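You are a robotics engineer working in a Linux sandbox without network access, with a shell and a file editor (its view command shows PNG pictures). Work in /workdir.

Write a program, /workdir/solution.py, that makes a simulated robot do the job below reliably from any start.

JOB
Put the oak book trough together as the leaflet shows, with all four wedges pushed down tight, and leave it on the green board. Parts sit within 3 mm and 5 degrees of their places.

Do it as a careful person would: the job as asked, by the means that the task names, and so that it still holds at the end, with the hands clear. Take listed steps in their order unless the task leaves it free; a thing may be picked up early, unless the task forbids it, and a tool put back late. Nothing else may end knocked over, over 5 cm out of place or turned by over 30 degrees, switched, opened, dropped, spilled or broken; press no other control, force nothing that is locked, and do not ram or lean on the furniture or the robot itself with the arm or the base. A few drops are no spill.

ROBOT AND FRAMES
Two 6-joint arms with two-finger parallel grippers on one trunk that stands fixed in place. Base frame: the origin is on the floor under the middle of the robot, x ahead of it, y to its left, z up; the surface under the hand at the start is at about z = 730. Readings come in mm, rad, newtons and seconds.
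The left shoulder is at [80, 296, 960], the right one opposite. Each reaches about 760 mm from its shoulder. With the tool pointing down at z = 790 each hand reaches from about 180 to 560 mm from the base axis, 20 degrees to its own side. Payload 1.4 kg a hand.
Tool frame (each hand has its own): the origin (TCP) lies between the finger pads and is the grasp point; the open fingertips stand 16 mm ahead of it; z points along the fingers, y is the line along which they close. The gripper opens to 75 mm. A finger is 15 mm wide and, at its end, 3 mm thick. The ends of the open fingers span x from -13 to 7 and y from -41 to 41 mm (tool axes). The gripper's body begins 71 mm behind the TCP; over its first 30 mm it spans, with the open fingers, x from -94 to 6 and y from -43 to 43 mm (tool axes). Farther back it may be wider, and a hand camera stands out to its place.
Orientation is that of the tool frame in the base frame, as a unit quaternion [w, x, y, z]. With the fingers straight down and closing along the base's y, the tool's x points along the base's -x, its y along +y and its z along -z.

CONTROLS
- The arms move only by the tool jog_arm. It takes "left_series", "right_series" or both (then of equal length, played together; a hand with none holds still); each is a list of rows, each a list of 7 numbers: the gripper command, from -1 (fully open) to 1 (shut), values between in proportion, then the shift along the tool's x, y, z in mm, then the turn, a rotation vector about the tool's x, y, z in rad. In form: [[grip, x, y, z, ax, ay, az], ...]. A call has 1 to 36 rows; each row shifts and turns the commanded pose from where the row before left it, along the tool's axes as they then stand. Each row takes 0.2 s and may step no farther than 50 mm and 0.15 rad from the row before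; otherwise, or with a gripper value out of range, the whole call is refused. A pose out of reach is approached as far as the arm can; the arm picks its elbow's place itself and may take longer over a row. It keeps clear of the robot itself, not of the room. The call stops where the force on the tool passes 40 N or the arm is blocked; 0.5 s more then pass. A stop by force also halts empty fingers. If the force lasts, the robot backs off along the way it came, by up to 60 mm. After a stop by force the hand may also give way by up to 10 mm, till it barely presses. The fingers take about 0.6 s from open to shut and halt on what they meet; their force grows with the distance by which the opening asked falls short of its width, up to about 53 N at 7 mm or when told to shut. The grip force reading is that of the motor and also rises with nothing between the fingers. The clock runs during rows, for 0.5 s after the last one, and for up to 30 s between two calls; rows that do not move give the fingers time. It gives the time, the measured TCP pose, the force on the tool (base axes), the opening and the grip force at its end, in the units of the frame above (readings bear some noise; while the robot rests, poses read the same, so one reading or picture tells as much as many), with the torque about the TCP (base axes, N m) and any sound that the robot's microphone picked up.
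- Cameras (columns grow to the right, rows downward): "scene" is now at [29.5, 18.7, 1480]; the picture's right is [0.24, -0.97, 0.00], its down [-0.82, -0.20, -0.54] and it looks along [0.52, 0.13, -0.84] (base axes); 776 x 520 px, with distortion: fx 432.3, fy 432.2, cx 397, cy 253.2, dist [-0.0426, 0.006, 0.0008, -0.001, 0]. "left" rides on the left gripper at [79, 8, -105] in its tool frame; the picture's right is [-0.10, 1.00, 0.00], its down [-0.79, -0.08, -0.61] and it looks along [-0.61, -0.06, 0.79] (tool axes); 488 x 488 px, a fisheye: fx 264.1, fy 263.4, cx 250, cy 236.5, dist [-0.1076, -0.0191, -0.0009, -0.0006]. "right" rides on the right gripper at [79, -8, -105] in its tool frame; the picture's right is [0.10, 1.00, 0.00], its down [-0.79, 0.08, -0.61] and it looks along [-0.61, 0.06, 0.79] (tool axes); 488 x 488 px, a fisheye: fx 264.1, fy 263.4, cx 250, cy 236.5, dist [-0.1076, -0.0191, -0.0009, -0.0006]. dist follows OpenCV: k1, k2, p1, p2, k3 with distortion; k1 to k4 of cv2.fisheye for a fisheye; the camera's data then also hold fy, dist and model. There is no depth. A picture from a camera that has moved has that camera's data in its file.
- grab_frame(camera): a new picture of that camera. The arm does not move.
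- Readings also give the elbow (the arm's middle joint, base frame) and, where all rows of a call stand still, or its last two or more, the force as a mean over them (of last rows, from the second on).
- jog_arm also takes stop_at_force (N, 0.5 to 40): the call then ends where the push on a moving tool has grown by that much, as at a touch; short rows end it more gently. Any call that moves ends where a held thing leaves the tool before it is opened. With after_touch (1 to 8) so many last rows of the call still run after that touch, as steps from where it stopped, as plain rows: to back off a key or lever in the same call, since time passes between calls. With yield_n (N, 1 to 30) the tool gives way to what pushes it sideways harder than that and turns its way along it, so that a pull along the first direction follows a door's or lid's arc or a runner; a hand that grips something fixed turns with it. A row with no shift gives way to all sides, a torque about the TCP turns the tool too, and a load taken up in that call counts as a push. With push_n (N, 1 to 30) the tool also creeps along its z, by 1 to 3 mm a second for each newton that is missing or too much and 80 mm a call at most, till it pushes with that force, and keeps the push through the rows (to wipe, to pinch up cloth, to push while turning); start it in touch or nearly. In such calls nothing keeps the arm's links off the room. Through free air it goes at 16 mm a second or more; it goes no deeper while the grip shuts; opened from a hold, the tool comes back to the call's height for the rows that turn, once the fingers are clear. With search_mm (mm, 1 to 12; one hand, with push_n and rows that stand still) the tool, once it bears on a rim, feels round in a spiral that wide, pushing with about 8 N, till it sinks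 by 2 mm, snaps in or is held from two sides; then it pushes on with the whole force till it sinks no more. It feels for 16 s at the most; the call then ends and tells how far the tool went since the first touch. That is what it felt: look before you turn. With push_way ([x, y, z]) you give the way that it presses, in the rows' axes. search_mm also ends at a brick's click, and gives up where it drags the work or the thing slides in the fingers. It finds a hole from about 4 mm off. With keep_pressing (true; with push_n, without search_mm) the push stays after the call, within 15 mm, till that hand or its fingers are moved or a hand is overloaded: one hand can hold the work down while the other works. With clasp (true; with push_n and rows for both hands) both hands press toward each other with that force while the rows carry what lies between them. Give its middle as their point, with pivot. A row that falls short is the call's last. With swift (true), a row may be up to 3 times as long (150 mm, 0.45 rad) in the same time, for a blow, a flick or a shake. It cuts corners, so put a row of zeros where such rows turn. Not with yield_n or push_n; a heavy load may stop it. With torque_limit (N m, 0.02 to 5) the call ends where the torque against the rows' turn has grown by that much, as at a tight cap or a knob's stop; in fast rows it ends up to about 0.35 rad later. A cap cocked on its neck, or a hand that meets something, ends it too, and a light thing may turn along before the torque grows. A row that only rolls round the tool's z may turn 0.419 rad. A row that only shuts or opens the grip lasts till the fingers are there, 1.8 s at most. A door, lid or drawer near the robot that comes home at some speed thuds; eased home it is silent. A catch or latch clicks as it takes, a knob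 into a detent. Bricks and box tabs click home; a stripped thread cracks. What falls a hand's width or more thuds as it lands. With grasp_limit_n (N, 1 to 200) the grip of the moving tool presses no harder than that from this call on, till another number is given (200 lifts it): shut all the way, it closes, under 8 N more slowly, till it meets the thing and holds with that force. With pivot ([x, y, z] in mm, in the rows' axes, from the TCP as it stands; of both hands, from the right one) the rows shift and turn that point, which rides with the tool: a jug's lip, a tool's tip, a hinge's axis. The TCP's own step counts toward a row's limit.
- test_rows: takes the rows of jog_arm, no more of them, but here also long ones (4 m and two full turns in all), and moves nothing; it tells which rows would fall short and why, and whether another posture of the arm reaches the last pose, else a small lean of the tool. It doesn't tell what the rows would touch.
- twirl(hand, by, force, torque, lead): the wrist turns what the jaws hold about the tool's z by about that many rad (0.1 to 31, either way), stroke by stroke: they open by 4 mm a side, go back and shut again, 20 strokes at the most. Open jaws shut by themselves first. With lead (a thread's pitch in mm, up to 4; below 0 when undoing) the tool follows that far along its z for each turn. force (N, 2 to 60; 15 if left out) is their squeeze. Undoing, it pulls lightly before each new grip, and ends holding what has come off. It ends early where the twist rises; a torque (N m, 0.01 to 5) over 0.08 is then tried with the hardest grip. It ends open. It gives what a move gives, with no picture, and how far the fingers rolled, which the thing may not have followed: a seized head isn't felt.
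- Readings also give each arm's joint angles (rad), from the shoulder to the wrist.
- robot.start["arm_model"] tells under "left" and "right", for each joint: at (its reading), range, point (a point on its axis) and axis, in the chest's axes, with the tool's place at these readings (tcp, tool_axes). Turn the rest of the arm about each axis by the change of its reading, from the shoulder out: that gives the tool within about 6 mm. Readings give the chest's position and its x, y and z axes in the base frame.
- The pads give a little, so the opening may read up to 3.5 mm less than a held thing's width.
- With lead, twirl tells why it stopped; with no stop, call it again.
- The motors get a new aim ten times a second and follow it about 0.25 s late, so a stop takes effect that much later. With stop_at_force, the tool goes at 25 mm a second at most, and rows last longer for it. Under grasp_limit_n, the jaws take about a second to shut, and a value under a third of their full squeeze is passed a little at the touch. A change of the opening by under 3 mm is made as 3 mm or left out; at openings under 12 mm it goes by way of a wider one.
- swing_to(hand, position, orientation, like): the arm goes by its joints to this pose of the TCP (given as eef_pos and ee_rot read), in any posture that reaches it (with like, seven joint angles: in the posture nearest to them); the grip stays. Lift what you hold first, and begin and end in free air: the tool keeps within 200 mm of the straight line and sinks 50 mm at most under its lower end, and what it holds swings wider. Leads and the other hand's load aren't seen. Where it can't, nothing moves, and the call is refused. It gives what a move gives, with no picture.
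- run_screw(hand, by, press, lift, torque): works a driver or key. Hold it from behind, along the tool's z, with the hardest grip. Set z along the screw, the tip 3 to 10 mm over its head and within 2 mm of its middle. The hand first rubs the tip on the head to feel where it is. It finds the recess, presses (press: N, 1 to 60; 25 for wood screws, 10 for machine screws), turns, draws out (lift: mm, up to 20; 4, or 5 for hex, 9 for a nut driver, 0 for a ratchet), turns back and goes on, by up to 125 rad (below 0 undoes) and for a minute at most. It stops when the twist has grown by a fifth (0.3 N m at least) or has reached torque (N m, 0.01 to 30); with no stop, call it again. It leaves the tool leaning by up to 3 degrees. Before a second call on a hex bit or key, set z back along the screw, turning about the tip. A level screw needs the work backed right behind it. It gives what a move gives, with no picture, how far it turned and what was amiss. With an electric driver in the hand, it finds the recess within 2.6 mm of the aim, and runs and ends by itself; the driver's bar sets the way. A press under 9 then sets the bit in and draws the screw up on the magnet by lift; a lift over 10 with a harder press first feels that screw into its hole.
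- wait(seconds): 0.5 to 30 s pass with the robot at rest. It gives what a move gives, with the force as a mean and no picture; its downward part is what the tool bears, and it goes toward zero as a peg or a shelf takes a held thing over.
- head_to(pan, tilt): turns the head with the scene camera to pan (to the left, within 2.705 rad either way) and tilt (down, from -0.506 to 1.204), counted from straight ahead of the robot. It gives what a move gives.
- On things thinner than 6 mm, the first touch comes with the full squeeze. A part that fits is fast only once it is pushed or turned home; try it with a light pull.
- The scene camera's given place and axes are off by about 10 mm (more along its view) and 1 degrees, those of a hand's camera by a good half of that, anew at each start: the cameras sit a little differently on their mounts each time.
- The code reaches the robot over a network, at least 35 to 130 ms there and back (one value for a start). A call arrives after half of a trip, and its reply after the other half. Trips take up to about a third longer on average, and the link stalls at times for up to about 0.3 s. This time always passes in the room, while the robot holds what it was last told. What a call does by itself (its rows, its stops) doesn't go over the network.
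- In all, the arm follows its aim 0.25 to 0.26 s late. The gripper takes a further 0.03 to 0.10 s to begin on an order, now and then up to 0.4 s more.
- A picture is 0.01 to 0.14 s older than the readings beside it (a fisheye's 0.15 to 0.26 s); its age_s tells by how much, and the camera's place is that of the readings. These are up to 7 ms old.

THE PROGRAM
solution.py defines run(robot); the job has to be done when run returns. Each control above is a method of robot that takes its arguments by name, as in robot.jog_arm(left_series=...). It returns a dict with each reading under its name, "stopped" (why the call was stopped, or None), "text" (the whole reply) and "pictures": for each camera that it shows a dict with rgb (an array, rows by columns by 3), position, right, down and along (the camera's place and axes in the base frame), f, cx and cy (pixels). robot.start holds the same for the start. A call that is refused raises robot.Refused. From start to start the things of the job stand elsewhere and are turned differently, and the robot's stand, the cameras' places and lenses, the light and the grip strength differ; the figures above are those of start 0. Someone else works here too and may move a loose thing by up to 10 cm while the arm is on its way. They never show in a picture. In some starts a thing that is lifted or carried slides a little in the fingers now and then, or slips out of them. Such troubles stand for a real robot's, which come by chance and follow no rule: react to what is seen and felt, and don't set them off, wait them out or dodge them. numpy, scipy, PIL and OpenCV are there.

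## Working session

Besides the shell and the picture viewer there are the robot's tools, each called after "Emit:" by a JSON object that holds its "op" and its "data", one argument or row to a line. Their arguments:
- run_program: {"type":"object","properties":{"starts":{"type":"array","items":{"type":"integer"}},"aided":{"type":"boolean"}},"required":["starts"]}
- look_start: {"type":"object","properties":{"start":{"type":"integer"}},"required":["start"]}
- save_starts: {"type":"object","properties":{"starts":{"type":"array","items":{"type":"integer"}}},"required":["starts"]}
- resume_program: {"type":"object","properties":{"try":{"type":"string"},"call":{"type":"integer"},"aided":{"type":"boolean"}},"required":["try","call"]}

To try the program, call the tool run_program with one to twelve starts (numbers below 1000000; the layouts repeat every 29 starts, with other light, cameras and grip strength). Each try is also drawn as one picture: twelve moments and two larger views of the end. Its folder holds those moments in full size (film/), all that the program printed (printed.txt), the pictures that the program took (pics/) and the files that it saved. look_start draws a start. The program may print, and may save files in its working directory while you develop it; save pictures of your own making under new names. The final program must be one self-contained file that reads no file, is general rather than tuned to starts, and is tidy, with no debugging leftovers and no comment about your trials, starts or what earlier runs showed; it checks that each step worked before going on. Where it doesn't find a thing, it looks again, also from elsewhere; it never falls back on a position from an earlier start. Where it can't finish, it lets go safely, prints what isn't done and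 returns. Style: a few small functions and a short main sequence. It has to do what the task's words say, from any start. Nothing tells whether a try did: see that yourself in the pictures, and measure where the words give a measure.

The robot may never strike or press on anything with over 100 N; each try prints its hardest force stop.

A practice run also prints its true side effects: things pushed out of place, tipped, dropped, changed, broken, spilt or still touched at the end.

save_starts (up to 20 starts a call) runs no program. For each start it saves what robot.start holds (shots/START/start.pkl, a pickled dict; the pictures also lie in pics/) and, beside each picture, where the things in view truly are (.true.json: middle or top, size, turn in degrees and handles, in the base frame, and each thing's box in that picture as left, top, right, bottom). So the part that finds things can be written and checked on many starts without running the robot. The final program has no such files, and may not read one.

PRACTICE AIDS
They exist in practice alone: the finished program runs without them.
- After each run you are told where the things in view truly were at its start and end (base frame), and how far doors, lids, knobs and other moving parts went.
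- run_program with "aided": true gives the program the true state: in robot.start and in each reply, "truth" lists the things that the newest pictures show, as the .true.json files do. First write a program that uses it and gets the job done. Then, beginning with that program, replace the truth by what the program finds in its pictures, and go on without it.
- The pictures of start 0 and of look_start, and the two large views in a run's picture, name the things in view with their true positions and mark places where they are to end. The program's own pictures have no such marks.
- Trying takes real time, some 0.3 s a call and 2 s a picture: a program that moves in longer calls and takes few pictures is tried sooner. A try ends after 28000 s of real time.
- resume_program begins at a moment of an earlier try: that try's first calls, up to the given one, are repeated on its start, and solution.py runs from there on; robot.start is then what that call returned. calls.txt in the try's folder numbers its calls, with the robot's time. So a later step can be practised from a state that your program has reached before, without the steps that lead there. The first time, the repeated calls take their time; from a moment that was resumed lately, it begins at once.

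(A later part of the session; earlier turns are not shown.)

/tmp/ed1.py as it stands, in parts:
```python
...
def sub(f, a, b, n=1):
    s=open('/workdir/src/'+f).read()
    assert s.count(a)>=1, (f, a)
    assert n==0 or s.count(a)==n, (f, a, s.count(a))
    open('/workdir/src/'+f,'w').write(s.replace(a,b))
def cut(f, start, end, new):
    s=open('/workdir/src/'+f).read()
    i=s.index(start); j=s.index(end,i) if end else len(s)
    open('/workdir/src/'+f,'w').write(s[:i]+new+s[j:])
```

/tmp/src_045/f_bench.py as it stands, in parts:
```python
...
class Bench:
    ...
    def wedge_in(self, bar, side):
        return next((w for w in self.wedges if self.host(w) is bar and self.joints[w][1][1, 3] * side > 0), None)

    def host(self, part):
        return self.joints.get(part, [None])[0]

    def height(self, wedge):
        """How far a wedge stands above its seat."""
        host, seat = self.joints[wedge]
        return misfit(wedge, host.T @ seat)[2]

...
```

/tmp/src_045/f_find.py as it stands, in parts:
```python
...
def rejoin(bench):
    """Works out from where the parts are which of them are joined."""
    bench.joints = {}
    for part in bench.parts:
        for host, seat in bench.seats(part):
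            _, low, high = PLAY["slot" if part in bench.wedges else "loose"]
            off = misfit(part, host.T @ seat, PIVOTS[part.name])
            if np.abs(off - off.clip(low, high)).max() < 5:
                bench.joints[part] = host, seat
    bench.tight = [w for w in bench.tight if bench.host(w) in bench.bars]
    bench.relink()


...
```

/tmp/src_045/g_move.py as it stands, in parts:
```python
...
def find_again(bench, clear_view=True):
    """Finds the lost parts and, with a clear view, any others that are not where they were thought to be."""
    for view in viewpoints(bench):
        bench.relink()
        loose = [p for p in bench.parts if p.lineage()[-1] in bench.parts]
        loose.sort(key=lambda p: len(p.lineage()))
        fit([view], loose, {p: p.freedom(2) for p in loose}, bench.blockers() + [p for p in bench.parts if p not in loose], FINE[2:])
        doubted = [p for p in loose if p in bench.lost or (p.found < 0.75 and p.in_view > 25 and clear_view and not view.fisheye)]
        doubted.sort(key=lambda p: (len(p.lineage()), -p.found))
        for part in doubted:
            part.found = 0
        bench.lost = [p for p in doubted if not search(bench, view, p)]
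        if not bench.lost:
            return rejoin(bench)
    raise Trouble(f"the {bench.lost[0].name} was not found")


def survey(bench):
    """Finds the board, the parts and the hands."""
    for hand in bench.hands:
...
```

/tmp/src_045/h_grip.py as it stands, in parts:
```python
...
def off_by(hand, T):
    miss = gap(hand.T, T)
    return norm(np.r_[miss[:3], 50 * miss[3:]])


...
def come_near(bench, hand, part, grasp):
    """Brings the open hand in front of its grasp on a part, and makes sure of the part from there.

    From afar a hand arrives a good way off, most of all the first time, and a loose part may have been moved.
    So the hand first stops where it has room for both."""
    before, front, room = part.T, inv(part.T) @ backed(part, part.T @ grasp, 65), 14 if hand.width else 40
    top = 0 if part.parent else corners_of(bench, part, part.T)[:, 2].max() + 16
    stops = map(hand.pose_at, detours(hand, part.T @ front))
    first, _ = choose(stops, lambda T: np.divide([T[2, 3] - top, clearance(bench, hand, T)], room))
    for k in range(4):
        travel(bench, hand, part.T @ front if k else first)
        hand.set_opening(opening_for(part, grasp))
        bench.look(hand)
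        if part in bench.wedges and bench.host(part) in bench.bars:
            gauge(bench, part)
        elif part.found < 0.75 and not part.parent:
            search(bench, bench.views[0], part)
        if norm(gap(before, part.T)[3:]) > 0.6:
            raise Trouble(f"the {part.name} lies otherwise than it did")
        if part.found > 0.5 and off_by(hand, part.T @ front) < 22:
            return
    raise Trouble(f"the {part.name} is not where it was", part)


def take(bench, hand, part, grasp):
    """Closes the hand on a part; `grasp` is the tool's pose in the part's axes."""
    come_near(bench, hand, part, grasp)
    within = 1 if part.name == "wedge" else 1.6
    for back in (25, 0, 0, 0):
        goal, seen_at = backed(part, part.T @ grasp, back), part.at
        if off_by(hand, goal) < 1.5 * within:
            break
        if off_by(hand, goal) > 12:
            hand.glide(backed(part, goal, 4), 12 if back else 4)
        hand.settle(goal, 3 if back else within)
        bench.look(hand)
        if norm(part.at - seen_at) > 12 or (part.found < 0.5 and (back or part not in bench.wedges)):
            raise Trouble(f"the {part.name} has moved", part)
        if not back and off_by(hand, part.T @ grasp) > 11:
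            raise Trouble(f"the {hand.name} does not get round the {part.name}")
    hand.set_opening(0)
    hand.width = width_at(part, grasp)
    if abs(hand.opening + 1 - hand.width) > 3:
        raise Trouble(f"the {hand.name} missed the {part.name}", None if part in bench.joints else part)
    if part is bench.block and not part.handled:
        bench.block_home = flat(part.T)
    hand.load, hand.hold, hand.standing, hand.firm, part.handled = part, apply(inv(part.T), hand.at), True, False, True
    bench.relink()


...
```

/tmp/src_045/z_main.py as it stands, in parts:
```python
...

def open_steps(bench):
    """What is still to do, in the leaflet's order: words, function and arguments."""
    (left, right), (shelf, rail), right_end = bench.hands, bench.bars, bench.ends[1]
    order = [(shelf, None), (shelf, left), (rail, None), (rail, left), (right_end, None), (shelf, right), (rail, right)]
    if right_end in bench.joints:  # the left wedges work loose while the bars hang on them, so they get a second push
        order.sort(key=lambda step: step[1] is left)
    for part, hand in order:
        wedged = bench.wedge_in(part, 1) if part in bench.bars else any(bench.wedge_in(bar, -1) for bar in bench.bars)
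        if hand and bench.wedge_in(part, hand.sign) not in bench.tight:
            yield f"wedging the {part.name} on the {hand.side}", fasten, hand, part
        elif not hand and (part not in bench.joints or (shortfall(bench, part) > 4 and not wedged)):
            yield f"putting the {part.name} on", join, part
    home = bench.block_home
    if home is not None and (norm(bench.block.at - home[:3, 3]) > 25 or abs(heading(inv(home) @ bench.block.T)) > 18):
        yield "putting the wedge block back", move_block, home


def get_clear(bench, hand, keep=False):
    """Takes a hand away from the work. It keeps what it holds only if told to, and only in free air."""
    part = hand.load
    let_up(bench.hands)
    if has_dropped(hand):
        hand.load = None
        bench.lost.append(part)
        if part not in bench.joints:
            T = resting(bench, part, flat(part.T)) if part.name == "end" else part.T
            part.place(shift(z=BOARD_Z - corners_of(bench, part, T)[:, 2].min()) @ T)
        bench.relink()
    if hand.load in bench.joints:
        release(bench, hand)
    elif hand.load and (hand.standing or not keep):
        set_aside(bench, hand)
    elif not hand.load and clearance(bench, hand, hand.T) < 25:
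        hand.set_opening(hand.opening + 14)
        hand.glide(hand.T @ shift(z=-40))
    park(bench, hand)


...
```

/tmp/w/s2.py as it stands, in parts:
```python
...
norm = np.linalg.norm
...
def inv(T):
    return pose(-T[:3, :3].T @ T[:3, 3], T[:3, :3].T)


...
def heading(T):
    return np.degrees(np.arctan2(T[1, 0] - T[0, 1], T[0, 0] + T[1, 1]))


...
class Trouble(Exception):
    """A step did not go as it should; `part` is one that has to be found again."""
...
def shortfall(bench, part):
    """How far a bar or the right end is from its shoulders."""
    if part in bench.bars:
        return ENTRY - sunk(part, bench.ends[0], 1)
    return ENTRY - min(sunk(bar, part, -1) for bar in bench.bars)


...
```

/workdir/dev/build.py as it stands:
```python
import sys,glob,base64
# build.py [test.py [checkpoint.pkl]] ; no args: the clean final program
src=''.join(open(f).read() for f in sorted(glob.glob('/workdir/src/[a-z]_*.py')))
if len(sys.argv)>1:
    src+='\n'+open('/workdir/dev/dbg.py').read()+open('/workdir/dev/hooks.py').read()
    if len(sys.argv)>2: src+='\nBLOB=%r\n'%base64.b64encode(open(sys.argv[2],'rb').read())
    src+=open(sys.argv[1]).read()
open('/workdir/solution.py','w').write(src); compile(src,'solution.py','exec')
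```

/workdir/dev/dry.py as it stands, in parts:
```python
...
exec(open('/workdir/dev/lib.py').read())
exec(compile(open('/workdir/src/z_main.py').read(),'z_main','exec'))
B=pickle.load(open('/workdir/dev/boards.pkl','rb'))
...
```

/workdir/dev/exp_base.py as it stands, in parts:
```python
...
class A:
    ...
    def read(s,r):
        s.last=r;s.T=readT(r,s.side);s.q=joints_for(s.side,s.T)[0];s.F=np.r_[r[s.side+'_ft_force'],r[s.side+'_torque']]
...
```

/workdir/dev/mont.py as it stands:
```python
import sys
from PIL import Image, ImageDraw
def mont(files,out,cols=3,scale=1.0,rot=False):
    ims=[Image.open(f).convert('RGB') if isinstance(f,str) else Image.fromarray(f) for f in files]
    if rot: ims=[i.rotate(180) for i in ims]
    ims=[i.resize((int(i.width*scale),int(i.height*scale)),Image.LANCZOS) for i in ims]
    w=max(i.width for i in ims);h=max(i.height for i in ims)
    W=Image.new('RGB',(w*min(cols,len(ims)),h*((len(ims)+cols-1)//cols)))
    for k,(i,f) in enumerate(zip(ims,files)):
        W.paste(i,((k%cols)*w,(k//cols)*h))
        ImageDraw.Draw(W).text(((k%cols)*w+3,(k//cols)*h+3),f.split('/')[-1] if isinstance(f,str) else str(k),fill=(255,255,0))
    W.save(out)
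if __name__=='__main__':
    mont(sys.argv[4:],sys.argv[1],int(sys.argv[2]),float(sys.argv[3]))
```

```bash
cd /workdir; sed -n 535,602p runs/045_start170/log.txt | cut -c1-220; cat runs/045_start170/truth.txt | tail -30 | cut -c1-200; ls runs/045_start170 | head -300 | tr '\n' ' '; cat dev/lib.py; cat dev/hooks.py
```

```text
    misfit 0 [-0.45 -1.96 -8.03 -0.93  2.21  2.4 ]
  FED wedge True
drive right hand rail
    brace [-0.03 -0.8  -1.5 ]
    push 4.0 moved [-0.59  1.63 -0.91] 
  look 160 t=825 (0.2s) 0.97 r[-0.5 -0.4  0.  -0.  -0.1 -0. ] s0.98/51 r1.00/40 e0.94/176 w0.92/24 w0.95/19
       tilt 0.0 s L0.3 [ 1.2 -1. ] R-0.4 r L-0.3 [ 1.6 -1.3] R-0.6 ws+1 -1.3 ws-1 -1.6 wr+1 -1.4 wr-1 2.7
    push 8.1 moved [-0.41  0.45 -2.25] 
  look 161 t=828 (0.2s) 0.96 r[ 0.2 -0.4  0.1  0.   0.  -0.1] s0.98/49 r0.98/43 e0.96/178 w0.96/28 w0.85/20
       tilt -0.0 s L0.3 [ 1. -1.] R-0.3 r L-0.3 [ 1.5 -1.1] R-0.4 ws+1 -1.3 ws-1 -1.5 wr+1 -1.4 wr-1 0.4
release right hand
  look 162 t=833 (0.2s) 0.94 r[-0.6  1.  -0.2  0.1  0.   0.2] s0.97/33 r0.97/36 e0.91/137 w0.90/21 w0.83/29
       tilt 0.0 s L0.3 [ 1.1 -1. ] R0.1 r L-0.3 [ 1.5 -1.2] R-0.0 ws+1 -1.3 ws-1 -1.5 wr+1 -1.4 wr-1 0.5
checkpoint 9 t= 833.0
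fasten left hand shelf
take left hand wedge
  choose come_near [447.52 221.03 851.03 101.03  95.78 -45.7 ] 1.00 (0.0s)
  look 163 t=841 (0.2s) 0.92 l[ 1.1  3.2 -0.6 -0.5 -0.5  0.1] s1.00/46 r0.81/27 e0.95/197 w0.53/32 w0.90/30
       tilt -0.7 s L-0.2 [ 0.6 -3.7] R0.1 r L-0.1 [ 1.1 -3.9] R0.0 ws+1 -1.3 ws-1 -1.5 wr+1 -1.4 wr-1 0.5
    gauge 0.0 0.70/33
  look 164 t=844 (0.2s) 0.92 l[ 1.   0.4  0.5 -0.1  0.4 -0. ] s0.98/61 r0.98/49 e0.95/193 w0.76/41 w0.65/43
  look 165 t=848 (0.2s) 0.90 l[-0.3  0.5  0.4 -0.1  0.   0.1] s1.00/67 r0.92/51 e0.87/219 w0.84/44 w0.69/39
  look 166 t=851 (0.2s) 0.89 l[ 0.  -0.2 -0.1 -0.  -0.   0.1] s1.00/68 r0.89/53 e0.89/219 w0.83/47 w0.66/38
drive left hand shelf
    push 4.0 moved [-0.79 -0.51 -0.9 ] 
  look 167 t=856 (0.2s) 0.92 l[ 0.6  0.1  0.4  0.  -0.  -0. ] s0.99/68 r0.93/54 e0.92/209 w0.85/27 w0.70/37
       tilt -0.1 s L-0.1 [-2.7 -1. ] R0.1 r L0.3 [-2.3 -1.1] R-0.1 ws+1 -0.5 ws-1 -1.5 wr+1 -1.2 wr-1 0.5
release left hand
  look 168 t=861 (0.2s) 0.90 l[ 1.4 -1.1 -1.2  0.  -0.3 -0.1] s0.96/56 r0.98/46 e0.91/207 w0.76/37 w0.62/37
       tilt -0.2 s L-0.1 [-3.2 -1.4] R0.1 r L0.6 [-2.9 -1.3] R-0.2 ws+1 -0.2 ws-1 -1.5 wr+1 -1.1 wr-1 0.5
checkpoint 10 t= 860.6
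fasten left hand rail
take left hand wedge
  choose come_near [509.74 213.67 920.06 102.35  97.97 -43.88] 1.00 (0.0s)
  look 169 t=866 (0.2s) 0.94 l[-1.4 -1.1  0.9 -0.1  0.2 -0.1] s0.97/40 r0.99/67 e0.93/174 e0.94/32 w0.82/17 w0.67/18
       tilt -0.3 s L-0.1 [-1.6 -1.6] R0.1 r L0.2 [-1.2 -1.6] R-0.1 ws+1 -0.2 ws-1 -1.5 wr+1 -1.1 wr-1 0.5
    gauge 0.1 0.79/28
  look 170 t=870 (0.2s) 0.89 l[-0.9 -0.5  0.1  0.1 -0.   0.1] s0.96/47 r0.95/37 e0.88/179 w0.86/21 w0.46/26
PRINT While wedging the rail on the left: the wedge has moved
recover True
park left hand
park right hand
find_again
search wedge
    found False 0.00 [506.8  150.29 811.12  -3.12  -0.63  -2.11]
  choose viewpoints [ 377.75  282.21  930.     -0.95 -170.     -0.08] 0.75 (0.0s)
  look 171 t=886 (0.4s) 0.82 l[ 1.2 -1.6 -0.   0.2 -0.9 -0.3] s0.92/98 r0.88/66 e0.82/77 e0.86/71 w1.00/14
search wedge
    found False 0.00 [506.97 149.51 811.24  -3.14  -0.86  -2.22]
park left hand
  choose viewpoints [ 371.72 -257.75  930.     -0.95 -170.     -0.08] 0.54 (0.0s)
  look 172 t=895 (0.2s) 0.88 r[-2.3 -2.1  1.8  0.4 -0.2  0.5] s0.99/83 r0.88/76 e0.96/71 e0.81/96 b0.99/106 w0.71/21
search wedge
    found False 0.00 [507.05 151.45 811.21  -3.09  -0.73  -2.02]
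park right hand
  choose viewpoints [ 375.52   82.22  930.     -0.95 -170.     -0.08] 0.32 (0.0s)
  look 173 t=905 (0.2s) 0.89 l[ 0.5  1.3  0.8  0.4  0.  -0.2] s0.91/141 r0.92/76 e0.83/52 e0.90/97 b0.97/64
search wedge
    found False 0.00 [507.44 150.5  810.79  -3.34  -0.73  -2.21]
park left hand
  choose viewpoints [ 372.39 -197.76  930.     -0.95 -170.     -0.08] 0.46 (0.0s)
  look 174 t=916 (0.2s) 0.89 r[-0.2  0.8  0.1 -0.1 -0.1  0.1] s0.95/103 r0.95/76 e0.90/77 e0.88/69 b1.00/100 w1.00/11
search wedge
    found False 0.00 [507.16 150.95 810.95  -3.06  -0.48  -2.01]
park right hand
PRINT While wedging the rail on the left: the wedge was not found
recover True
park left hand
139 688.9 dark wedge [ 421. -116.  824.] [17.0, 8.0, 64.0] -90.0
140 697.7 dark wedge [ 421. -117.  824.] [17.0, 8.0, 64.0] -89.0
142 714.6 trough shelf [424.  23. 779.] [328.0, 58.0, 18.0] -91.0
142 714.6 trough rail [490.  22. 845.] [328.0, 18.0, 44.0] -91.0
142 714.6 dark wedge [426. 157. 777.] [17.0, 8.0, 64.0] -91.0
142 714.6 dark wedge [ 422. -116.  814.] [17.0, 8.0, 64.0] -89.0
143 722.9 dark wedge [ 420. -112.  780.] [17.0, 8.0, 64.0] -91.0
144 726.4 dark wedge [ 420. -112.  778.] [17.0, 8.0, 64.0] -91.0
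145 729.8 dark wedge [ 420. -112.  775.] [17.0, 8.0, 64.0] -91.0
146 734.2 trough end [447. 141. 808.] [18.0, 140.0, 135.0] -91.0
151 759.9 dark wedge [ 488. -399.  816.] [17.0, 8.0, 64.0] -113.0
151 759.9 wedge block [ 433. -374.  755.] [44.0, 170.0, 30.0] -114.0
152 763.3 dark wedge [492. 156. 842.] [17.0, 8.0, 64.0] -91.0
152 763.3 dark wedge [ 490. -144.  915.] [17.0, 8.0, 64.0] -91.0
153 765.5 dark wedge [ 487. -123.  894.] [17.0, 8.0, 64.0] -91.0
154 771.6 dark wedge [ 487. -117.  892.] [17.0, 8.0, 64.0] -90.0
155 780.4 dark wedge [ 487. -120.  892.] [17.0, 8.0, 64.0] -89.0
156 789.2 dark wedge [ 487. -119.  893.] [17.0, 8.0, 64.0] -89.0
157 798.1 dark wedge [ 486. -119.  893.] [17.0, 8.0, 64.0] -90.0
158 805.2 dark wedge [426. 157. 777.] [17.0, 8.0, 64.0] -91.0
159 817.1 trough rail [489.  21. 845.] [328.0, 18.0, 44.0] -91.0
159 817.1 trough end [441. -97. 808.] [18.0, 140.0, 135.0] -91.0
159 817.1 dark wedge [ 486. -119.  880.] [17.0, 8.0, 64.0] -89.0
160 825.2 dark wedge [ 419. -112.  775.] [17.0, 8.0, 64.0] -91.0
160 825.2 dark wedge [ 486. -113.  845.] [17.0, 8.0, 64.0] -91.0
161 828.5 dark wedge [426. 157. 776.] [17.0, 8.0, 64.0] -91.0
161 828.5 dark wedge [ 485. -113.  843.] [17.0, 8.0, 64.0] -91.0
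162 833.0 dark wedge [492. 156. 842.] [17.0, 8.0, 64.0] -91.0
162 833.0 dark wedge [ 486. -113.  842.] [17.0, 8.0, 64.0] -91.0
167 856.1 dark wedge [ 419. -112.  776.] [17.0, 8.0, 64.0] -91.0
calls.txt cp_1.pkl cp_10.pkl cp_2.pkl cp_3.pkl cp_4.pkl cp_5.pkl cp_6.pkl cp_7.pkl cp_8.pkl cp_9.pkl film film.png joints.txt k000.pkl k001.pkl k002.pkl k003.pkl k004.pkl k005.pkl k006.pkl k007.pkl k008.pkl k009.pkl k010.pkl k011.pkl k012.pkl k013.pkl k014.pkl k015.pkl k016.pkl k017.pkl k018.pkl k019.pkl k020.pkl k021.pkl k022.pkl k023.pkl k024.pkl k025.pkl k026.pkl k027.pkl k028.pkl k029.pkl k030.pkl k031.pkl k032.pkl k033.pkl k034.pkl k035.pkl k036.pkl k037.pkl k038.pkl k039.pkl k040.pkl k041.pkl k042.pkl k043.pkl k044.pkl k045.pkl k046.pkl k047.pkl k048.pkl k049.pkl k050.pkl k051.pkl k052.pkl k053.pkl k054.pkl k055.pkl k056.pkl k057.pkl k058.pkl k059.pkl k060.pkl k061.pkl k062.pkl k063.pkl k064.pkl k065.pkl k066.pkl k067.pkl k068.pkl k069.pkl k070.pkl k071.pkl k072.pkl k073.pkl k074.pkl k075.pkl k076.pkl k077.pkl k078.pkl k079.pkl k080.pkl k081.pkl k082.pkl k083.pkl k084.pkl k085.pkl k086.pkl k087.pkl k088.pkl k089.pkl k090.pkl k091.pkl k092.pkl k093.pkl k094.pkl k095.pkl k096.pkl k097.pkl k098.pkl k099.pkl k100.pkl k101.pkl k102.pkl k103.pkl k104.pkl k105.pkl k106.pkl k107.pkl k108.pkl k109.pkl k110.pkl k111.pkl k112.pkl k113.pkl k114.pkl k115.pkl k116.pkl k117.pkl k118.pkl k119.pkl k120.pkl k121.pkl k122.pkl k123.pkl k124.pkl k125.pkl k126.pkl k127.pkl k128.pkl k129.pkl k130.pkl k131.pkl k132.pkl k133.pkl k134.pkl k135.pkl k136.pkl k137.pkl k138.pkl k139.pkl k140.pkl k141.pkl k142.pkl k143.pkl k144.pkl k145.pkl k146.pkl k147.pkl k148.pkl k149.pkl k150.pkl k151.pkl k152.pkl k153.pkl k154.pkl k155.pkl k156.pkl k157.pkl k158.pkl k159.pkl k160.pkl k161.pkl k162.pkl k163.pkl k164.pkl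 k165.pkl k166.pkl k167.pkl k168.pkl k169.pkl k170.pkl k171.pkl k172.pkl k173.pkl k174.pkl k175.pkl k176.pkl k177.pkl k178.pkl k179.pkl k180.pkl k181.pkl k182.pkl k183.pkl k184.pkl k185.pkl k186.pkl k187.pkl k188.pkl k189.pkl k190.pkl log.txt pics printed.txt s000.pkl s171.pkl s175.pkl s179.pkl s183.pkl s187.pkl solution.py truth.txt v000_left.jpg v000_right.jpg v000_scene.jpg v001_right.jpg v002_right.jpg v003_right.jpg v004_left.jpg v005_left.jpg v006_left.jpg v007_left.jpg v008_left.jpg v009_left.jpg v010_left.jpg v011_left.jpg v011_right.jpg v011_scene.jpg v012_left.jpg v012_right.jpg v012_scene.jpg v013_left.jpg v013_right.jpg v013_scene.jpg v014_left.jpg v014_right.jpg v014_scene.jpg v015_left.jpg v015_right.jpg v016_left.jpg v016_right.jpg v017_left.jpg v017_right.jpg v018_left.jpg v018_right.jpg v019_right.jpg v020_right.jpg v021_right.jpg v022_right.jpg v023_right.jpg v024_right.jpg v025_right.jpg v026_right.jpg v027_right.jpg v028_right.jpg v029_right.jpg v030_right.jpg v031_right.jpg v032_left.jpg v033_left.jpg v034_left.jpg v035_right.jpg v036_left.jpg v037_left.jpg v038_left.jpg v039_left.jpg v040_right.jpg v041_left.jpg v042_left.jpg v043_left.jpg v044_left.jpg v045_left.jpg v046_left.jpg v047_left.jpg v048_left.jpg v049_left.jpg v050_left.jpg v051_left.jpg v052_left.jpg v053_left.jpg v054_left.jpg v055_left.jpg v056_right.jpg v057_right.jpg v058_right.jpg v059_right.jpg v060_left.jpg v061_left.jpg v062_left.jpg v063_left.jpg v064_left.jpg v065_left.jpg v066_left.jpg v066_right.jpg v066_scene.jpg v067_left.jpg import glob, pickle, sys, json, time
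sys.path.insert(0,'/workdir/dev')
from mont import mont
for _f in sorted(glob.glob('/workdir/src/[a-y]_*.py'))+['/workdir/dev/dbg.py','/workdir/dev/calib.py']:
    exec(compile(open(_f).read(),_f,'exec'))
def truth_things(tr):
    out=[]
    for t in tr:
        k={'green board':'board','trough shelf':'shelf','trough rail':'rail','trough end':'end','dark wedge':'wedge','wedge block':'block'}.get(t['name'])
        if k:
            c=np.array(t.get('centre',t.get('top')),float); c[2]={'board':740,'shelf':749,'rail':762,'end':740,'wedge':745,'block':740}[k]
            out.append(Thing(k,pose(c,[0,0,np.radians(t['yaw']+90)]),SHAPES[k]))
    return out
class FakeRobot:
    def __init__(s,pics): s.pics={n:{**p,'rgb':cv2.imdecode(p['rgb'],1)} for n,p in pics}
    def grab_frame(s,camera): return {'pictures':s.pics}
def load_look(path):
    state,pics=pickle.load(open(path,'rb')); r=FakeRobot(pics)
    b,(hands,k)=decode(state,r); return b,hands,k
def draw(b,hands,out='/tmp/a.png',scale=2,crop=None):
    ims=[overlay(b.view(getattr(h,'camera',h)),[b.board]+b.parts,b.blockers(),scale)[::-1,::-1] for h in hands]
    if crop: ims=[im[crop[1]*scale:crop[3]*scale,crop[0]*scale:crop[2]*scale] for im in ims]
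    mont([np.ascontiguousarray(i) for i in ims],out,2)


# ======== DEV HOOKS
import sys, pickle, time as _time, base64 as _b64
_count=[0]; CAP=[1150,4]
class _Cap(Exception): pass
_look=Bench.look; _view=Bench.view; _views=[]
def _v(self,camera):
    r=self.robot.grab_frame(camera=camera.name); v=View(r["pictures"][camera.name],camera); _views.append(v)
    tr=r.get('truth') or []
    for t in (tr['things'] if isinstance(tr,dict) else tr):
        k=t['name']; c=np.array(t.get('centre',t.get('top')),float); old=_TR.setdefault(k,[])
        if not any(norm(c-o)<0.6 for o in old[-12:]):
            old.append(c); print(_count[0],_now(self),k,c,t.get('size'),t.get('yaw'),file=_TL,flush=True)
    if camera.name=='scene' and sys._getframe(1).f_code.co_name not in('look','<listcomp>'): pickle.dump((encode(self,([],{})),[('scene',{**v.lens,'rgb':cv2.imencode('.png',v.lens['rgb'])[1]})]),open('s%03d.pkl'%_count[0],'wb'))
    return v
_TR={}; _TL=open('truth.txt','w')
Bench.view=_v
_LOG=open('log.txt','w')
def log(*a): print(*a,file=_LOG,flush=True)
def _dump(self,tag=''):
    for v in _views:
        im=overlay(v,[self.board]+self.parts,self.blockers(),2)
        if v.fisheye: im=im[::-1,::-1]
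        cv2.imwrite('v%03d_%s.jpg'%(_count[0],v.camera.name),im[:,:,::-1],[1,85])
    _views.clear(); _count[0]+=1
def _now(b): return max(h.reply['time_s'] for h in b.hands)
def _l(self,*hands,**k):
    if _now(self)>CAP[0]: log('CAP'); raise _Cap()
    b={h:h.T for h in (*self.hands,self.head)}; state=encode(self,(hands,k)); t=_time.process_time(); s=_look(self,*hands,**k)
    pickle.dump((state,[(v.camera.name,{**v.lens,'rgb':cv2.imencode('.png',v.lens['rgb'])[1]}) for v in _views]),open('k%03d.pkl'%_count[0],'wb'))
    log('  look',_count[0],'t=%.0f'%_now(self),'(%.1fs)'%(_time.process_time()-t),'%.2f'%s,*[h.name[0]+str((gap(b[h],h.T)*[1,1,1,57,57,57]).round(1)) for h in hands],' '.join('%s%.2f/%d'%(p.name[0],p.found,p.in_view) for p in self.parts if p.in_view>10))
    _dump(self); return s
Bench.look=_l
def checkpoint(bench,name):
    bench.robot.wait(seconds=0.51)
    pickle.dump(encode(bench),open('cp_%s.pkl'%name,'wb'))
    log('checkpoint',name,'t=',_now(bench))
def restore(robot,blob):
    return decode(pickle.loads(_b64.b64decode(blob)),robot)[0]
_upd=Hand.update; _JL=open('joints.txt','w')
def _u(self,reply):
    _upd(self,reply); s=self.side
    print(s,reply['time_s'],*joints_for(s,self.aim)[0].round(5),*self.q.round(5),*reply[s+'_ft_force'],*reply[s+'_torque'],self.opening,reply[s+'_finger_force'],file=_JL,flush=True)
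    if 'text' in reply and any(w in reply['text'] for w in ('sound','click','thud','heard')): log('  SOUND',reply['time_s'],[l for l in reply['text'].split('\n') if any(w in l for w in ('sound','click','thud','heard'))])
Hand.update=_u
def _wrap(name):
    f=globals()[name]
    def g(*a,**k):
        log(name,*[x.name if isinstance(x,Thing) else x for x in a if isinstance(x,(Thing,int,float,str))]); return f(*a,**k)
    globals()[name]=g
for _n in ('take','lift','release','put_down','join','hand_over','lay_by','set_wedge','recover','park','fasten','draw_wedge','drive','start_wedge','level','start_end','set_aside','find_again','search','supply_wedge','move_block','bring_together','press_home','relocate','make_room'):
    if _n in globals(): _wrap(_n)
_feed=feed
def feed(b,hs,t,n,aside,slide=None):
    log('feed',hs[0].load.name,aside,n,'' if slide is None else 'second'); r=_feed(b,hs,t,n,aside,slide); log('  FED',hs[0].load.name,r); return r
_brace=brace
def brace(hs,p,f): log('    brace',f); _brace(hs,p,f)
_push=push
def push(hs,p,f,sway=0):
    h=hs[0]; a=apply(inv(h.T),p); b=apply(inv(hs[-1].T),p); _push(hs,p,f,sway); R=h.load.T[:3,:3].T
    log('    push %.1f'%norm(f),'moved',R@(apply(h.T,a)-p),R@(apply(hs[-1].T,b)-p) if len(hs)>1 else '')
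_choose=choose
def choose(o,r):
    t=_time.process_time(); x=_choose(o,r)
    if sys._getframe(2).f_code.co_name=='ratings' or (sys._getframe(1).f_code.co_name=='travel' and x[1]>0.9): return x
    log('  choose',sys._getframe(1).f_code.co_name,show(x[0]) if isinstance(x[0],np.ndarray) and x[0].shape==(4,4) else '','%.2f (%.1fs)'%(x[1],_time.process_time()-t)); return x
_misfit=misfit
def misfit(*a):
    m=_misfit(*a)
    if sys._getframe(1).f_code.co_name=='miss_at': log('    misfit',sys._getframe(1).f_locals['depth'],m)
    return m
def _state(b):
    o=[]
    for bar in b.bars:
        if bar in b.joints:
            o.append('%s L%.1f %s'%(bar.name[0],ENTRY-sunk(bar,b.ends[0],1),misfit(bar,b.ends[0].T@seat_of(bar.name),(0,-TIP,0))[[0,2]].round(1)))
            if b.ends[1] in b.joints or b.right.load is b.ends[1]: o.append('R%.1f'%(ENTRY-sunk(bar,b.ends[1],-1)))
    o+=['w%s%+d %.1f'%(bar.name[0],s,b.height(w)) for bar in b.bars for s in(1,-1) if (w:=b.wedge_in(bar,s))]
    return 'tilt %.1f '%np.degrees(b.ends[0].T[2,1])+' '.join(o)
_l0=Bench.look
def _l2(self,*e):
    s=_l0(self,*e)
    if self.shelf in self.joints and sys._getframe(1).f_code.co_name in('press_home','drive','release','level','start_wedge','come_near','miss_at'): log('      ',_state(self))
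    return s
Bench.look=_l2
_gauge=gauge
def gauge(b,w):
    _gauge(b,w); log('    gauge %.1f'%b.height(w),'%.2f/%d'%(w.found,w.in_view))
_search=search
def search(b,v,p):
    r=_search(b,v,p); log('    found',r,'%.2f'%p.found,show(p.T)); return r
_print=print; _tr=[0]
def print(*a,**k):
    _print(*a,**k)
    if not k:
        log('PRINT',*a)
        if str(a[0]).startswith('While'):
            _tr[0]+=1
            if _tr[0]>CAP[1]: raise _Cap()
def _cp(name):
    f=globals()[name]
    def g(b,*a):
        f(b,*a); _cp.n+=1; checkpoint(b,str(_cp.n))
    globals()[name]=g
_cp.n=0; _cp('join'); _cp('fasten')
_run=run
def run(robot):
    try: _run(robot)
    except _Cap: _print('cap')
_settle=Hand.settle
def _st(self,T,within,point=None,axes=np.eye(3),tries=8):
    t=self.reply['time_s']; tip=apply(inv(self.T),self.at if point is None else point); _settle(self,T,within,point,axes,tries)
    if sys._getframe(1).f_code.co_name=='aim':
        m=lever(apply(T,tip)-T[:3,3])@gap(T,self.T)
        log('    aim',sys._getframe(1).f_locals['depth'],'%.1f'%within[0],'%.0fs'%(self.reply['time_s']-t),np.r_[axes.T@m[:3],np.degrees(axes.T@m[3:])].round(1))
Hand.settle=_st
```

```bash
cd /workdir/runs/045_start170; python3 /workdir/dev/mont.py /tmp/a.png 2 0.8 v169_left.jpg v170_left.jpg v171_left.jpg v173_left.jpg
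```

```text
(no output)
```

View /tmp/a.png

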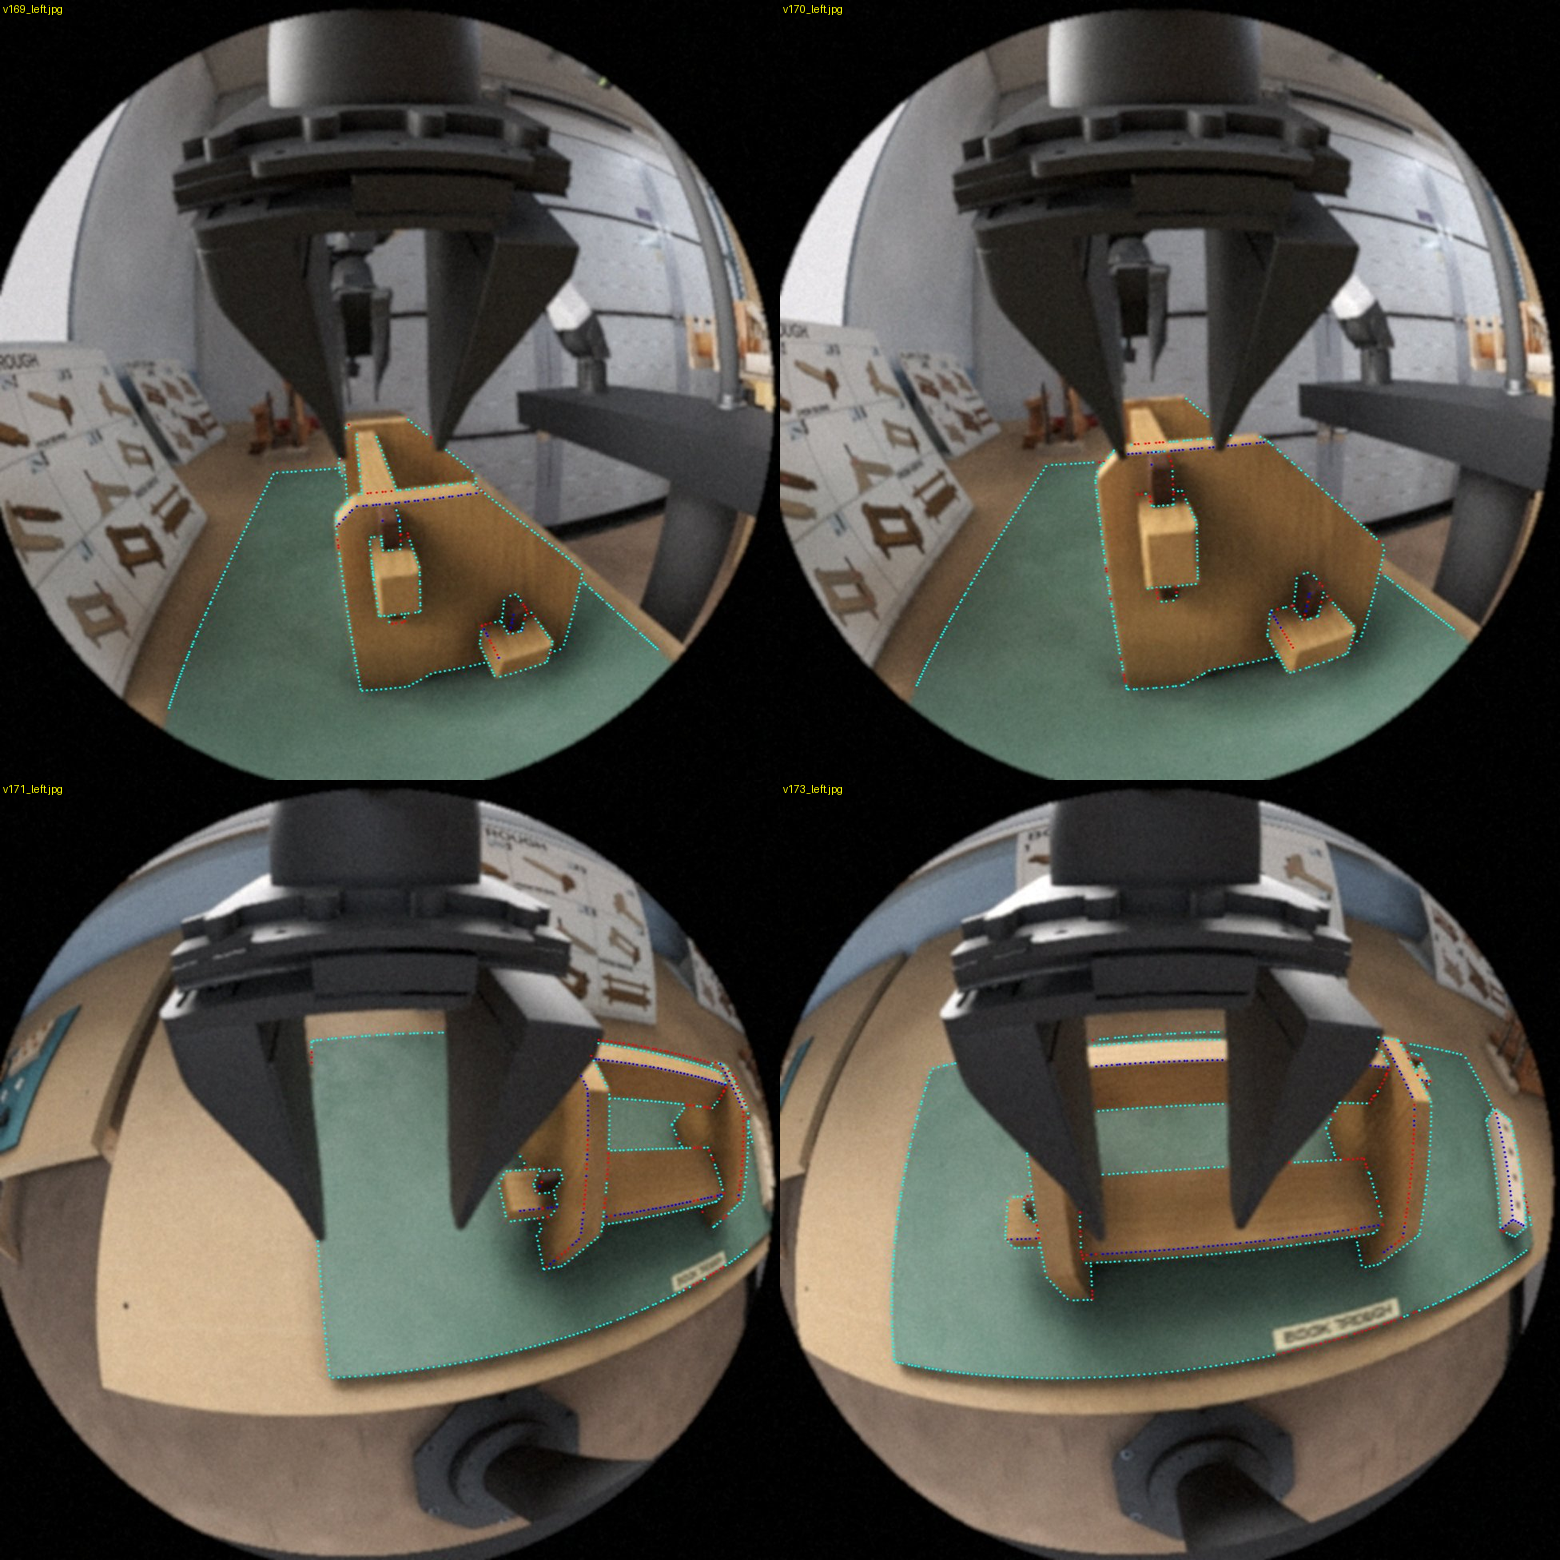

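```bash
cd /workdir/runs; grep -h "gauge" 04[3-5]*/log.txt | awk '{print $3}' | cut -d/ -f1 | sort -n | uniq -c | tr '\n' ';'; echo; grep -h "PRINT" 04[45]*/log.txt | sort | uniq -c | sort -rn; cat /tmp/ed1.py | head -20; cat /tmp/r1.py; cat /workdir/dev/res.py
```

```text
      1 0.61;      1 0.64;      1 0.65;      1 0.67;      1 0.69;      2 0.70;      1 0.71;      3 0.72;      2 0.73;      2 0.76;      1 0.77;      1 0.78;      5 0.79;      1 0.81;      3 0.83;      2 0.84;      2 0.85;      3 0.86;      3 0.87;      2 0.88;      5 0.89;      2 0.90;      1 0.91;      1 0.92;      1 0.93;      3 0.94;      1 0.96;      2 0.97;      4 1.00;
     20 PRINT The trough is together and wedged.
      5 PRINT While wedging the rail on the left: the wedge was not found
      4 PRINT While wedging the shelf on the left: the left hand cannot reach its place
      4 PRINT While putting the end on: the right hand cannot get at the end
      2 PRINT While wedging the rail on the left: the wedge does not enter
      1 PRINT While wedging the shelf on the right: the wedge does not go down
      1 PRINT While wedging the shelf on the right: the wedge does not enter
      1 PRINT While wedging the shelf on the left: the wedge does not go down
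      1 PRINT While wedging the shelf on the left: the arm was stopped: stopped in row 8 (right hand): the held thing left the tool; the commanded pose is now the measured one
      1 PRINT While wedging the rail on the right: the wedge does not go down
      1 PRINT While wedging the rail on the left: the wedge has slid in the right hand
      1 PRINT While wedging the rail on the left: the wedge has moved
      1 PRINT While wedging the rail on the left: the wedge does not go down
      1 PRINT While putting the shelf on: the shelf has moved
      1 PRINT While putting the shelf on: the end has slid in the left hand
      1 PRINT While putting the shelf on: the arm was stopped: stopped in row 4 (right hand): the held thing left the tool; the commanded pose is now the measured one
      1 PRINT While putting the rail on: the end has slid in the left hand
      1 PRINT While putting the end on: the end is not where it was
      1 PRINT While putting the end on: the end has slid in the left hand
      1 PRINT Stopped: wedging the rail on the left fails again and again
      1 PRINT Not done: wedging the rail on the left; putting the wedge block back
import re
def sub(f, a, b, n=1):
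    s=open('/workdir/src/'+f).read()
    assert s.count(a)>=1, (f, a)
    assert n==0 or s.count(a)==n, (f, a, s.count(a))
    open('/workdir/src/'+f,'w').write(s.replace(a,b))
def cut(f, start, end, new):
    s=open('/workdir/src/'+f).read()
    i=s.index(start); j=s.index(end,i) if end else len(s)
    open('/workdir/src/'+f,'w').write(s[:i]+new+s[j:])
CAP[:]=[1000,4]
def run(robot):
    b=restore(robot,BLOB)
    try: assemble(b)
    except _Cap: _print('cap')
_ck=checkpoint
def checkpoint(b,name):
    _ck(b,name); raise _Cap()
import sys,pickle,subprocess
# res.py RUN LOOKNO|cpname test.py : builds a solution that resumes; prints the call number
run,what,test=sys.argv[1:4]; import glob,re
d=glob.glob('/workdir/runs/'+(run if '_' in run else '%03d_*'%int(run)))[0]
log=open(d+'/log.txt').read()
if what.isdigit():
    state=pickle.load(open(d+'/k%03d.pkl'%int(what),'rb'))[0]
else: state=pickle.load(open(d+'/cp_%s.pkl'%what,'rb'))
pickle.dump(state,open('/tmp/state.pkl','wb'))
t=max(o['reply']['time_s'] for n,o in state[0] if n=='Hand')
calls=[l.split() for l in open(d+'/calls.txt')]
c=[x for x in calls if abs(float(x[1])-t)<0.051 and x[3]!='grab_frame']
subprocess.run(['python3','/workdir/dev/build.py',test,'/tmp/state.pkl'])
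print(d.split('/')[-1],'call',c)
```

```bash
cd /workdir; cat > /tmp/e60.py <<'EOF'
exec(open('/tmp/ed1.py').read())
sub('f_bench.py','''    def height(self, wedge):''','''    def slotted(self, part):
        return part in self.wedges and self.host(part) in self.bars

    def height(self, wedge):''')
sub('f_find.py','''[w for w in bench.tight if bench.host(w) in bench.bars]''','''[w for w in bench.tight if bench.slotted(w)]''')
sub('h_grip.py','''        if part in bench.wedges and bench.host(part) in bench.bars:
            gauge''','''        if bench.slotted(part):
            gauge''')
sub('h_grip.py','''        if part.found > 0.5 and off_by(hand, part.T @ front) < 22:''','''        if part.found > (0.3 if bench.slotted(part) else 0.5) and off_by(hand, part.T @ front) < 22:''')
sub('h_grip.py','''        if norm(part.at - seen_at) > 12 or (part.found < 0.5 and (back or part not in bench.wedges)):''','''        shaded = part in bench.wedges and (not back or bench.slotted(part))
        if norm(part.at - seen_at) > 12 or (part.found < 0.5 and not shaded):''')
sub('g_move.py','''        if not bench.lost:
            return rejoin(bench)
    raise Trouble(f"the {bench.lost[0].name} was not found")
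''','''        if not bench.lost:
            break
    bench.lost = [p for p in bench.lost if not bench.slotted(p)]  # one that is nowhere else is hidden in its slot
    if bench.lost:
        raise Trouble(f"the {bench.lost[0].name} was not found")
    rejoin(bench)
''')
cut('z_main.py','def open_steps','def get_clear','''def open_steps(bench):
    """What is still to do, in the leaflet's order: words, function and arguments."""
    (left, right), (shelf, rail), right_end, home = bench.hands, bench.bars, bench.ends[1], bench.block_home
    order = [(shelf, None), (shelf, left), (rail, None), (rail, left), (right_end, None), (shelf, right), (rail, right), (bench.block, None)]
    if right_end in bench.joints:  # the left wedges work loose while the bars hang on them, so they get a second push
        order.sort(key=lambda step: step[1] is left)
    for part, hand in order:
        wedged = bench.wedge_in(part, 1) if part in bench.bars else any(bench.wedge_in(bar, -1) for bar in bench.bars)
        if hand:
            if bench.wedge_in(part, hand.sign) not in bench.tight:
                yield f"wedging the {part.name} on the {hand.side}", fasten, hand, part
        elif part is bench.block:
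            if home is not None and (norm(part.at - home[:3, 3]) > 25 or abs(heading(inv(home) @ part.T)) > 18):
                yield "putting the wedge block back", move_block, home
        elif part not in bench.joints or (shortfall(bench, part) > 4 and not wedged):
            yield f"putting the {part.name} on", join, part


''')
EOF
python3 /tmp/e60.py; (OMP_NUM_THREADS=1 timeout 500 python3 dev/dry.py 3 2>&1 | tail -8) & (OMP_NUM_THREADS=1 timeout 500 python3 dev/dry.py 8 2>&1 | tail -8); wait
```

```text
  take/take                                          l n=1 reach 0.55 gap 2.8 [417. 189. 876.]
  release                                            l n=1 reach 0.55 gap -6.2 [417. 189. 876.]
  release                                            l n=4 reach 0.41 gap 10.0 [417. 223. 906.]
   choose travel 1.00 
  get_clear/park/travel                              r n=14 reach 0.18 gap 54.0 [ 290. -440. 1000.]
   choose travel 1.00 
  get_clear/park/travel                              l n=11 reach 0.18 gap 54.3 [ 290.  440. 1000.]
3 [432.  81.] t=780 pics=181 cpu=17 rail 28 drive/let_up l gap 2.5; drive/let_up r gap 2.5
  release                                            l n=1 reach 0.55 gap -6.2 [487. 186. 876.]
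  release                                            l n=4 reach 0.34 gap 10.0 [487. 220. 906.]
  get_clear                                          r n=4 reach 0.89 gap 24.3 [ 434. -257.  838.]
   choose travel 1.00 
  get_clear/park/travel                              r n=16 reach 0.18 gap 57.4 [ 290. -440. 1000.]
   choose travel 1.00 
  get_clear/park/travel                              l n=13 reach 0.18 gap 55.1 [ 290.  440. 1000.]
8 [532.  78.] t=866 pics=203 cpu=20 rail 28 drive/let_up l gap 2.5; drive/let_up r gap 2.5
```

```bash
cd /workdir; cat dev/build.py; python3 dev/build.py; head -12 solution.py; wc solution.py; awk 'length>120' solution.py | wc -l; awk 'length>132' solution.py | wc -l; awk 'length>132 {print FILENAME":"FNR": "length": "$0}' src/*.py; python3 -m pyflakes solution.py 2>&1 | head
```

```text
import sys,glob,base64
# build.py [test.py [checkpoint.pkl]] ; no args: the clean final program
src=''.join(open(f).read() for f in sorted(glob.glob('/workdir/src/[a-z]_*.py')))
if len(sys.argv)>1:
    src+='\n'+open('/workdir/dev/dbg.py').read()+open('/workdir/dev/hooks.py').read()
    if len(sys.argv)>2: src+='\nBLOB=%r\n'%base64.b64encode(open(sys.argv[2],'rb').read())
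    src+=open(sys.argv[1]).read()
open('/workdir/solution.py','w').write(src); compile(src,'solution.py','exec')
import collections
import contextlib
import functools
import itertools

import cv2
import numpy as np
from scipy.spatial import ConvexHull
from scipy.spatial.distance import cdist
from scipy.spatial.transform import Rotation

# ---------------------------------------------------------------- poses (4 x 4, mm)
 1906 12212 91651 solution.py
84
22
src/b_kit.py:44: 134:                                ((3, 4.1, 0), (3.8, 4.85, 0.8), (3.8, 8.35, 63.2), (3, 7.6, WEDGE_LENGTH))])], colour="dark", pitch=1),
src/c_see.py:96: 138:         return cv2.remap(self.rgb, flat, None, cv2.INTER_CUBIC, borderMode=cv2.BORDER_REPLICATE).reshape(pixels.shape[:-1] + (3,)).clip(0)
src/e_hand.py:96: 152:             self.update(self.robot.swing_to(hand=self.side, position=self.reply[self.side + "_eef_pos"], orientation=self.reply[self.side + "_ee_rot"]))
src/e_hand.py:155: 139:         """Nudges till a point that rides with the tool is where pose T has it, within so many mm along the axes and degrees about them."""
src/e_hand.py:195: 135:         reply = send({hand: (rows + [[hand.grip, 0, 0, 0, 0, 0, 0]] * (count - len(rows)))[k:k + 36] for hand, rows in series.items()})
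src/f_bench.py:56: 136:             return [(self.block, shift(x, 0, 5)) for x in POCKETS] + [(bar, slot_of(bar.name, s)) for bar in self.bars for s in (1, -1)]
src/f_bench.py:146: 166:             if found < 0.7 and in_view > 30 and (may_slide or not (drop or root.parent and root.parent.firm)):  # it may have been pushed, or have slid in the fingers
src/f_find.py:68: 138:     known = [p for p in others if p.found > 0.6 or (p in bench.wedges and p.parent in others and p.parent.found > 0.6)] + bench.blockers()
src/f_find.py:122: 139:     """Finds how the camera sits on the gripper from the fingers in its picture, then the hand's true pose from the board and the parts."""
src/g_move.py:8: 139: TRUNK = Shape([box((-200, 172), (-412, 412), (600, 868))] + [box((-20, 140), (y - 70, y + 70), (600, 985)) for y in (300, -300)], pitch=50)
src/g_move.py:89: 149:     routes = sorted(([0, i, last + j, last] for i in range(last) for j in range(last)), key=lambda r: norm(np.diff(places[r], axis=0), axis=1).sum())
src/g_move.py:121: 155:             places = [bench.board.T @ shift(x, hand.sign * (y - nearer), 190) @ tool(0, -10) for nearer in (0, 70, -70, -140, 140) for x in (0, -60, -120)]
src/g_move.py:136: 133:         fit([view], loose, {p: p.freedom(2) for p in loose}, bench.blockers() + [p for p in bench.parts if p not in loose], FINE[2:])
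src/h_grip.py:56: 150:     return [g for along, yaws in ((32, (0, 180, 90, 270)), (12, (0, 180)), (52, (0, 180))) for g in pinches(part, along, yaws, (0, 25, -25, 42, -42))]
src/i_join.py:6: 134: TENON_AIM, WEDGE_AIM, ROUGH_AIM = np.array([(0.9, 1.1, 0.9, 1.8, 1.2, 1.8), (0.6, 1.2, 0.8, 2.2, 1.8, 1.8), (3, 3, 3, 1.3, 1.3, 1.3)])
src/i_join.py:79: 138:                 yield from ease(bench, hand, wedge_poses(T @ seat_of(kind), kind, hand.sign)[hand is left:], WEDGE_OPENING, work + [part])
src/j_wedge.py:5: 133: # How a wedge is aimed in one attempt after the other: to the back and away from the end (mm), and with how much more lean (degrees).
src/j_wedge.py:33: 147:                           lambda T: itertools.chain(ratings(T), ease(bench, right, [carry_to(right, T) @ shift(z=-back) for back in (0, 33)], 68)))
src/j_wedge.py:57: 151:     turns = [spin(Z, yaw) @ spin(axis, lean) for lean in (0, 35, -35, 70, -70) for axis in (X, Y)[not lean:] for yaw in (0, 20, -20, 50, -50, 90, -90)]
src/j_wedge.py:126: 141:     if not any(feed(bench, [hand], functools.partial(target, lean=lean), (0, 0, 0), (back, out * side)) for back, out, lean in WEDGE_ASIDES):
src/j_wedge.py:161: 141:     elif bench.height(wedge) < 1.2 and min(ease(bench, hand, wedge_poses(bar.T, bar.name, hand.sign)[1:], WEDGE_OPENING, bench.parts)) < 0.1:
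src/z_main.py:9: 141:     order = [(shelf, None), (shelf, left), (rail, None), (rail, left), (right_end, None), (shelf, right), (rail, right), (bench.block, None)]
python3.13: No module named pyflakes
```

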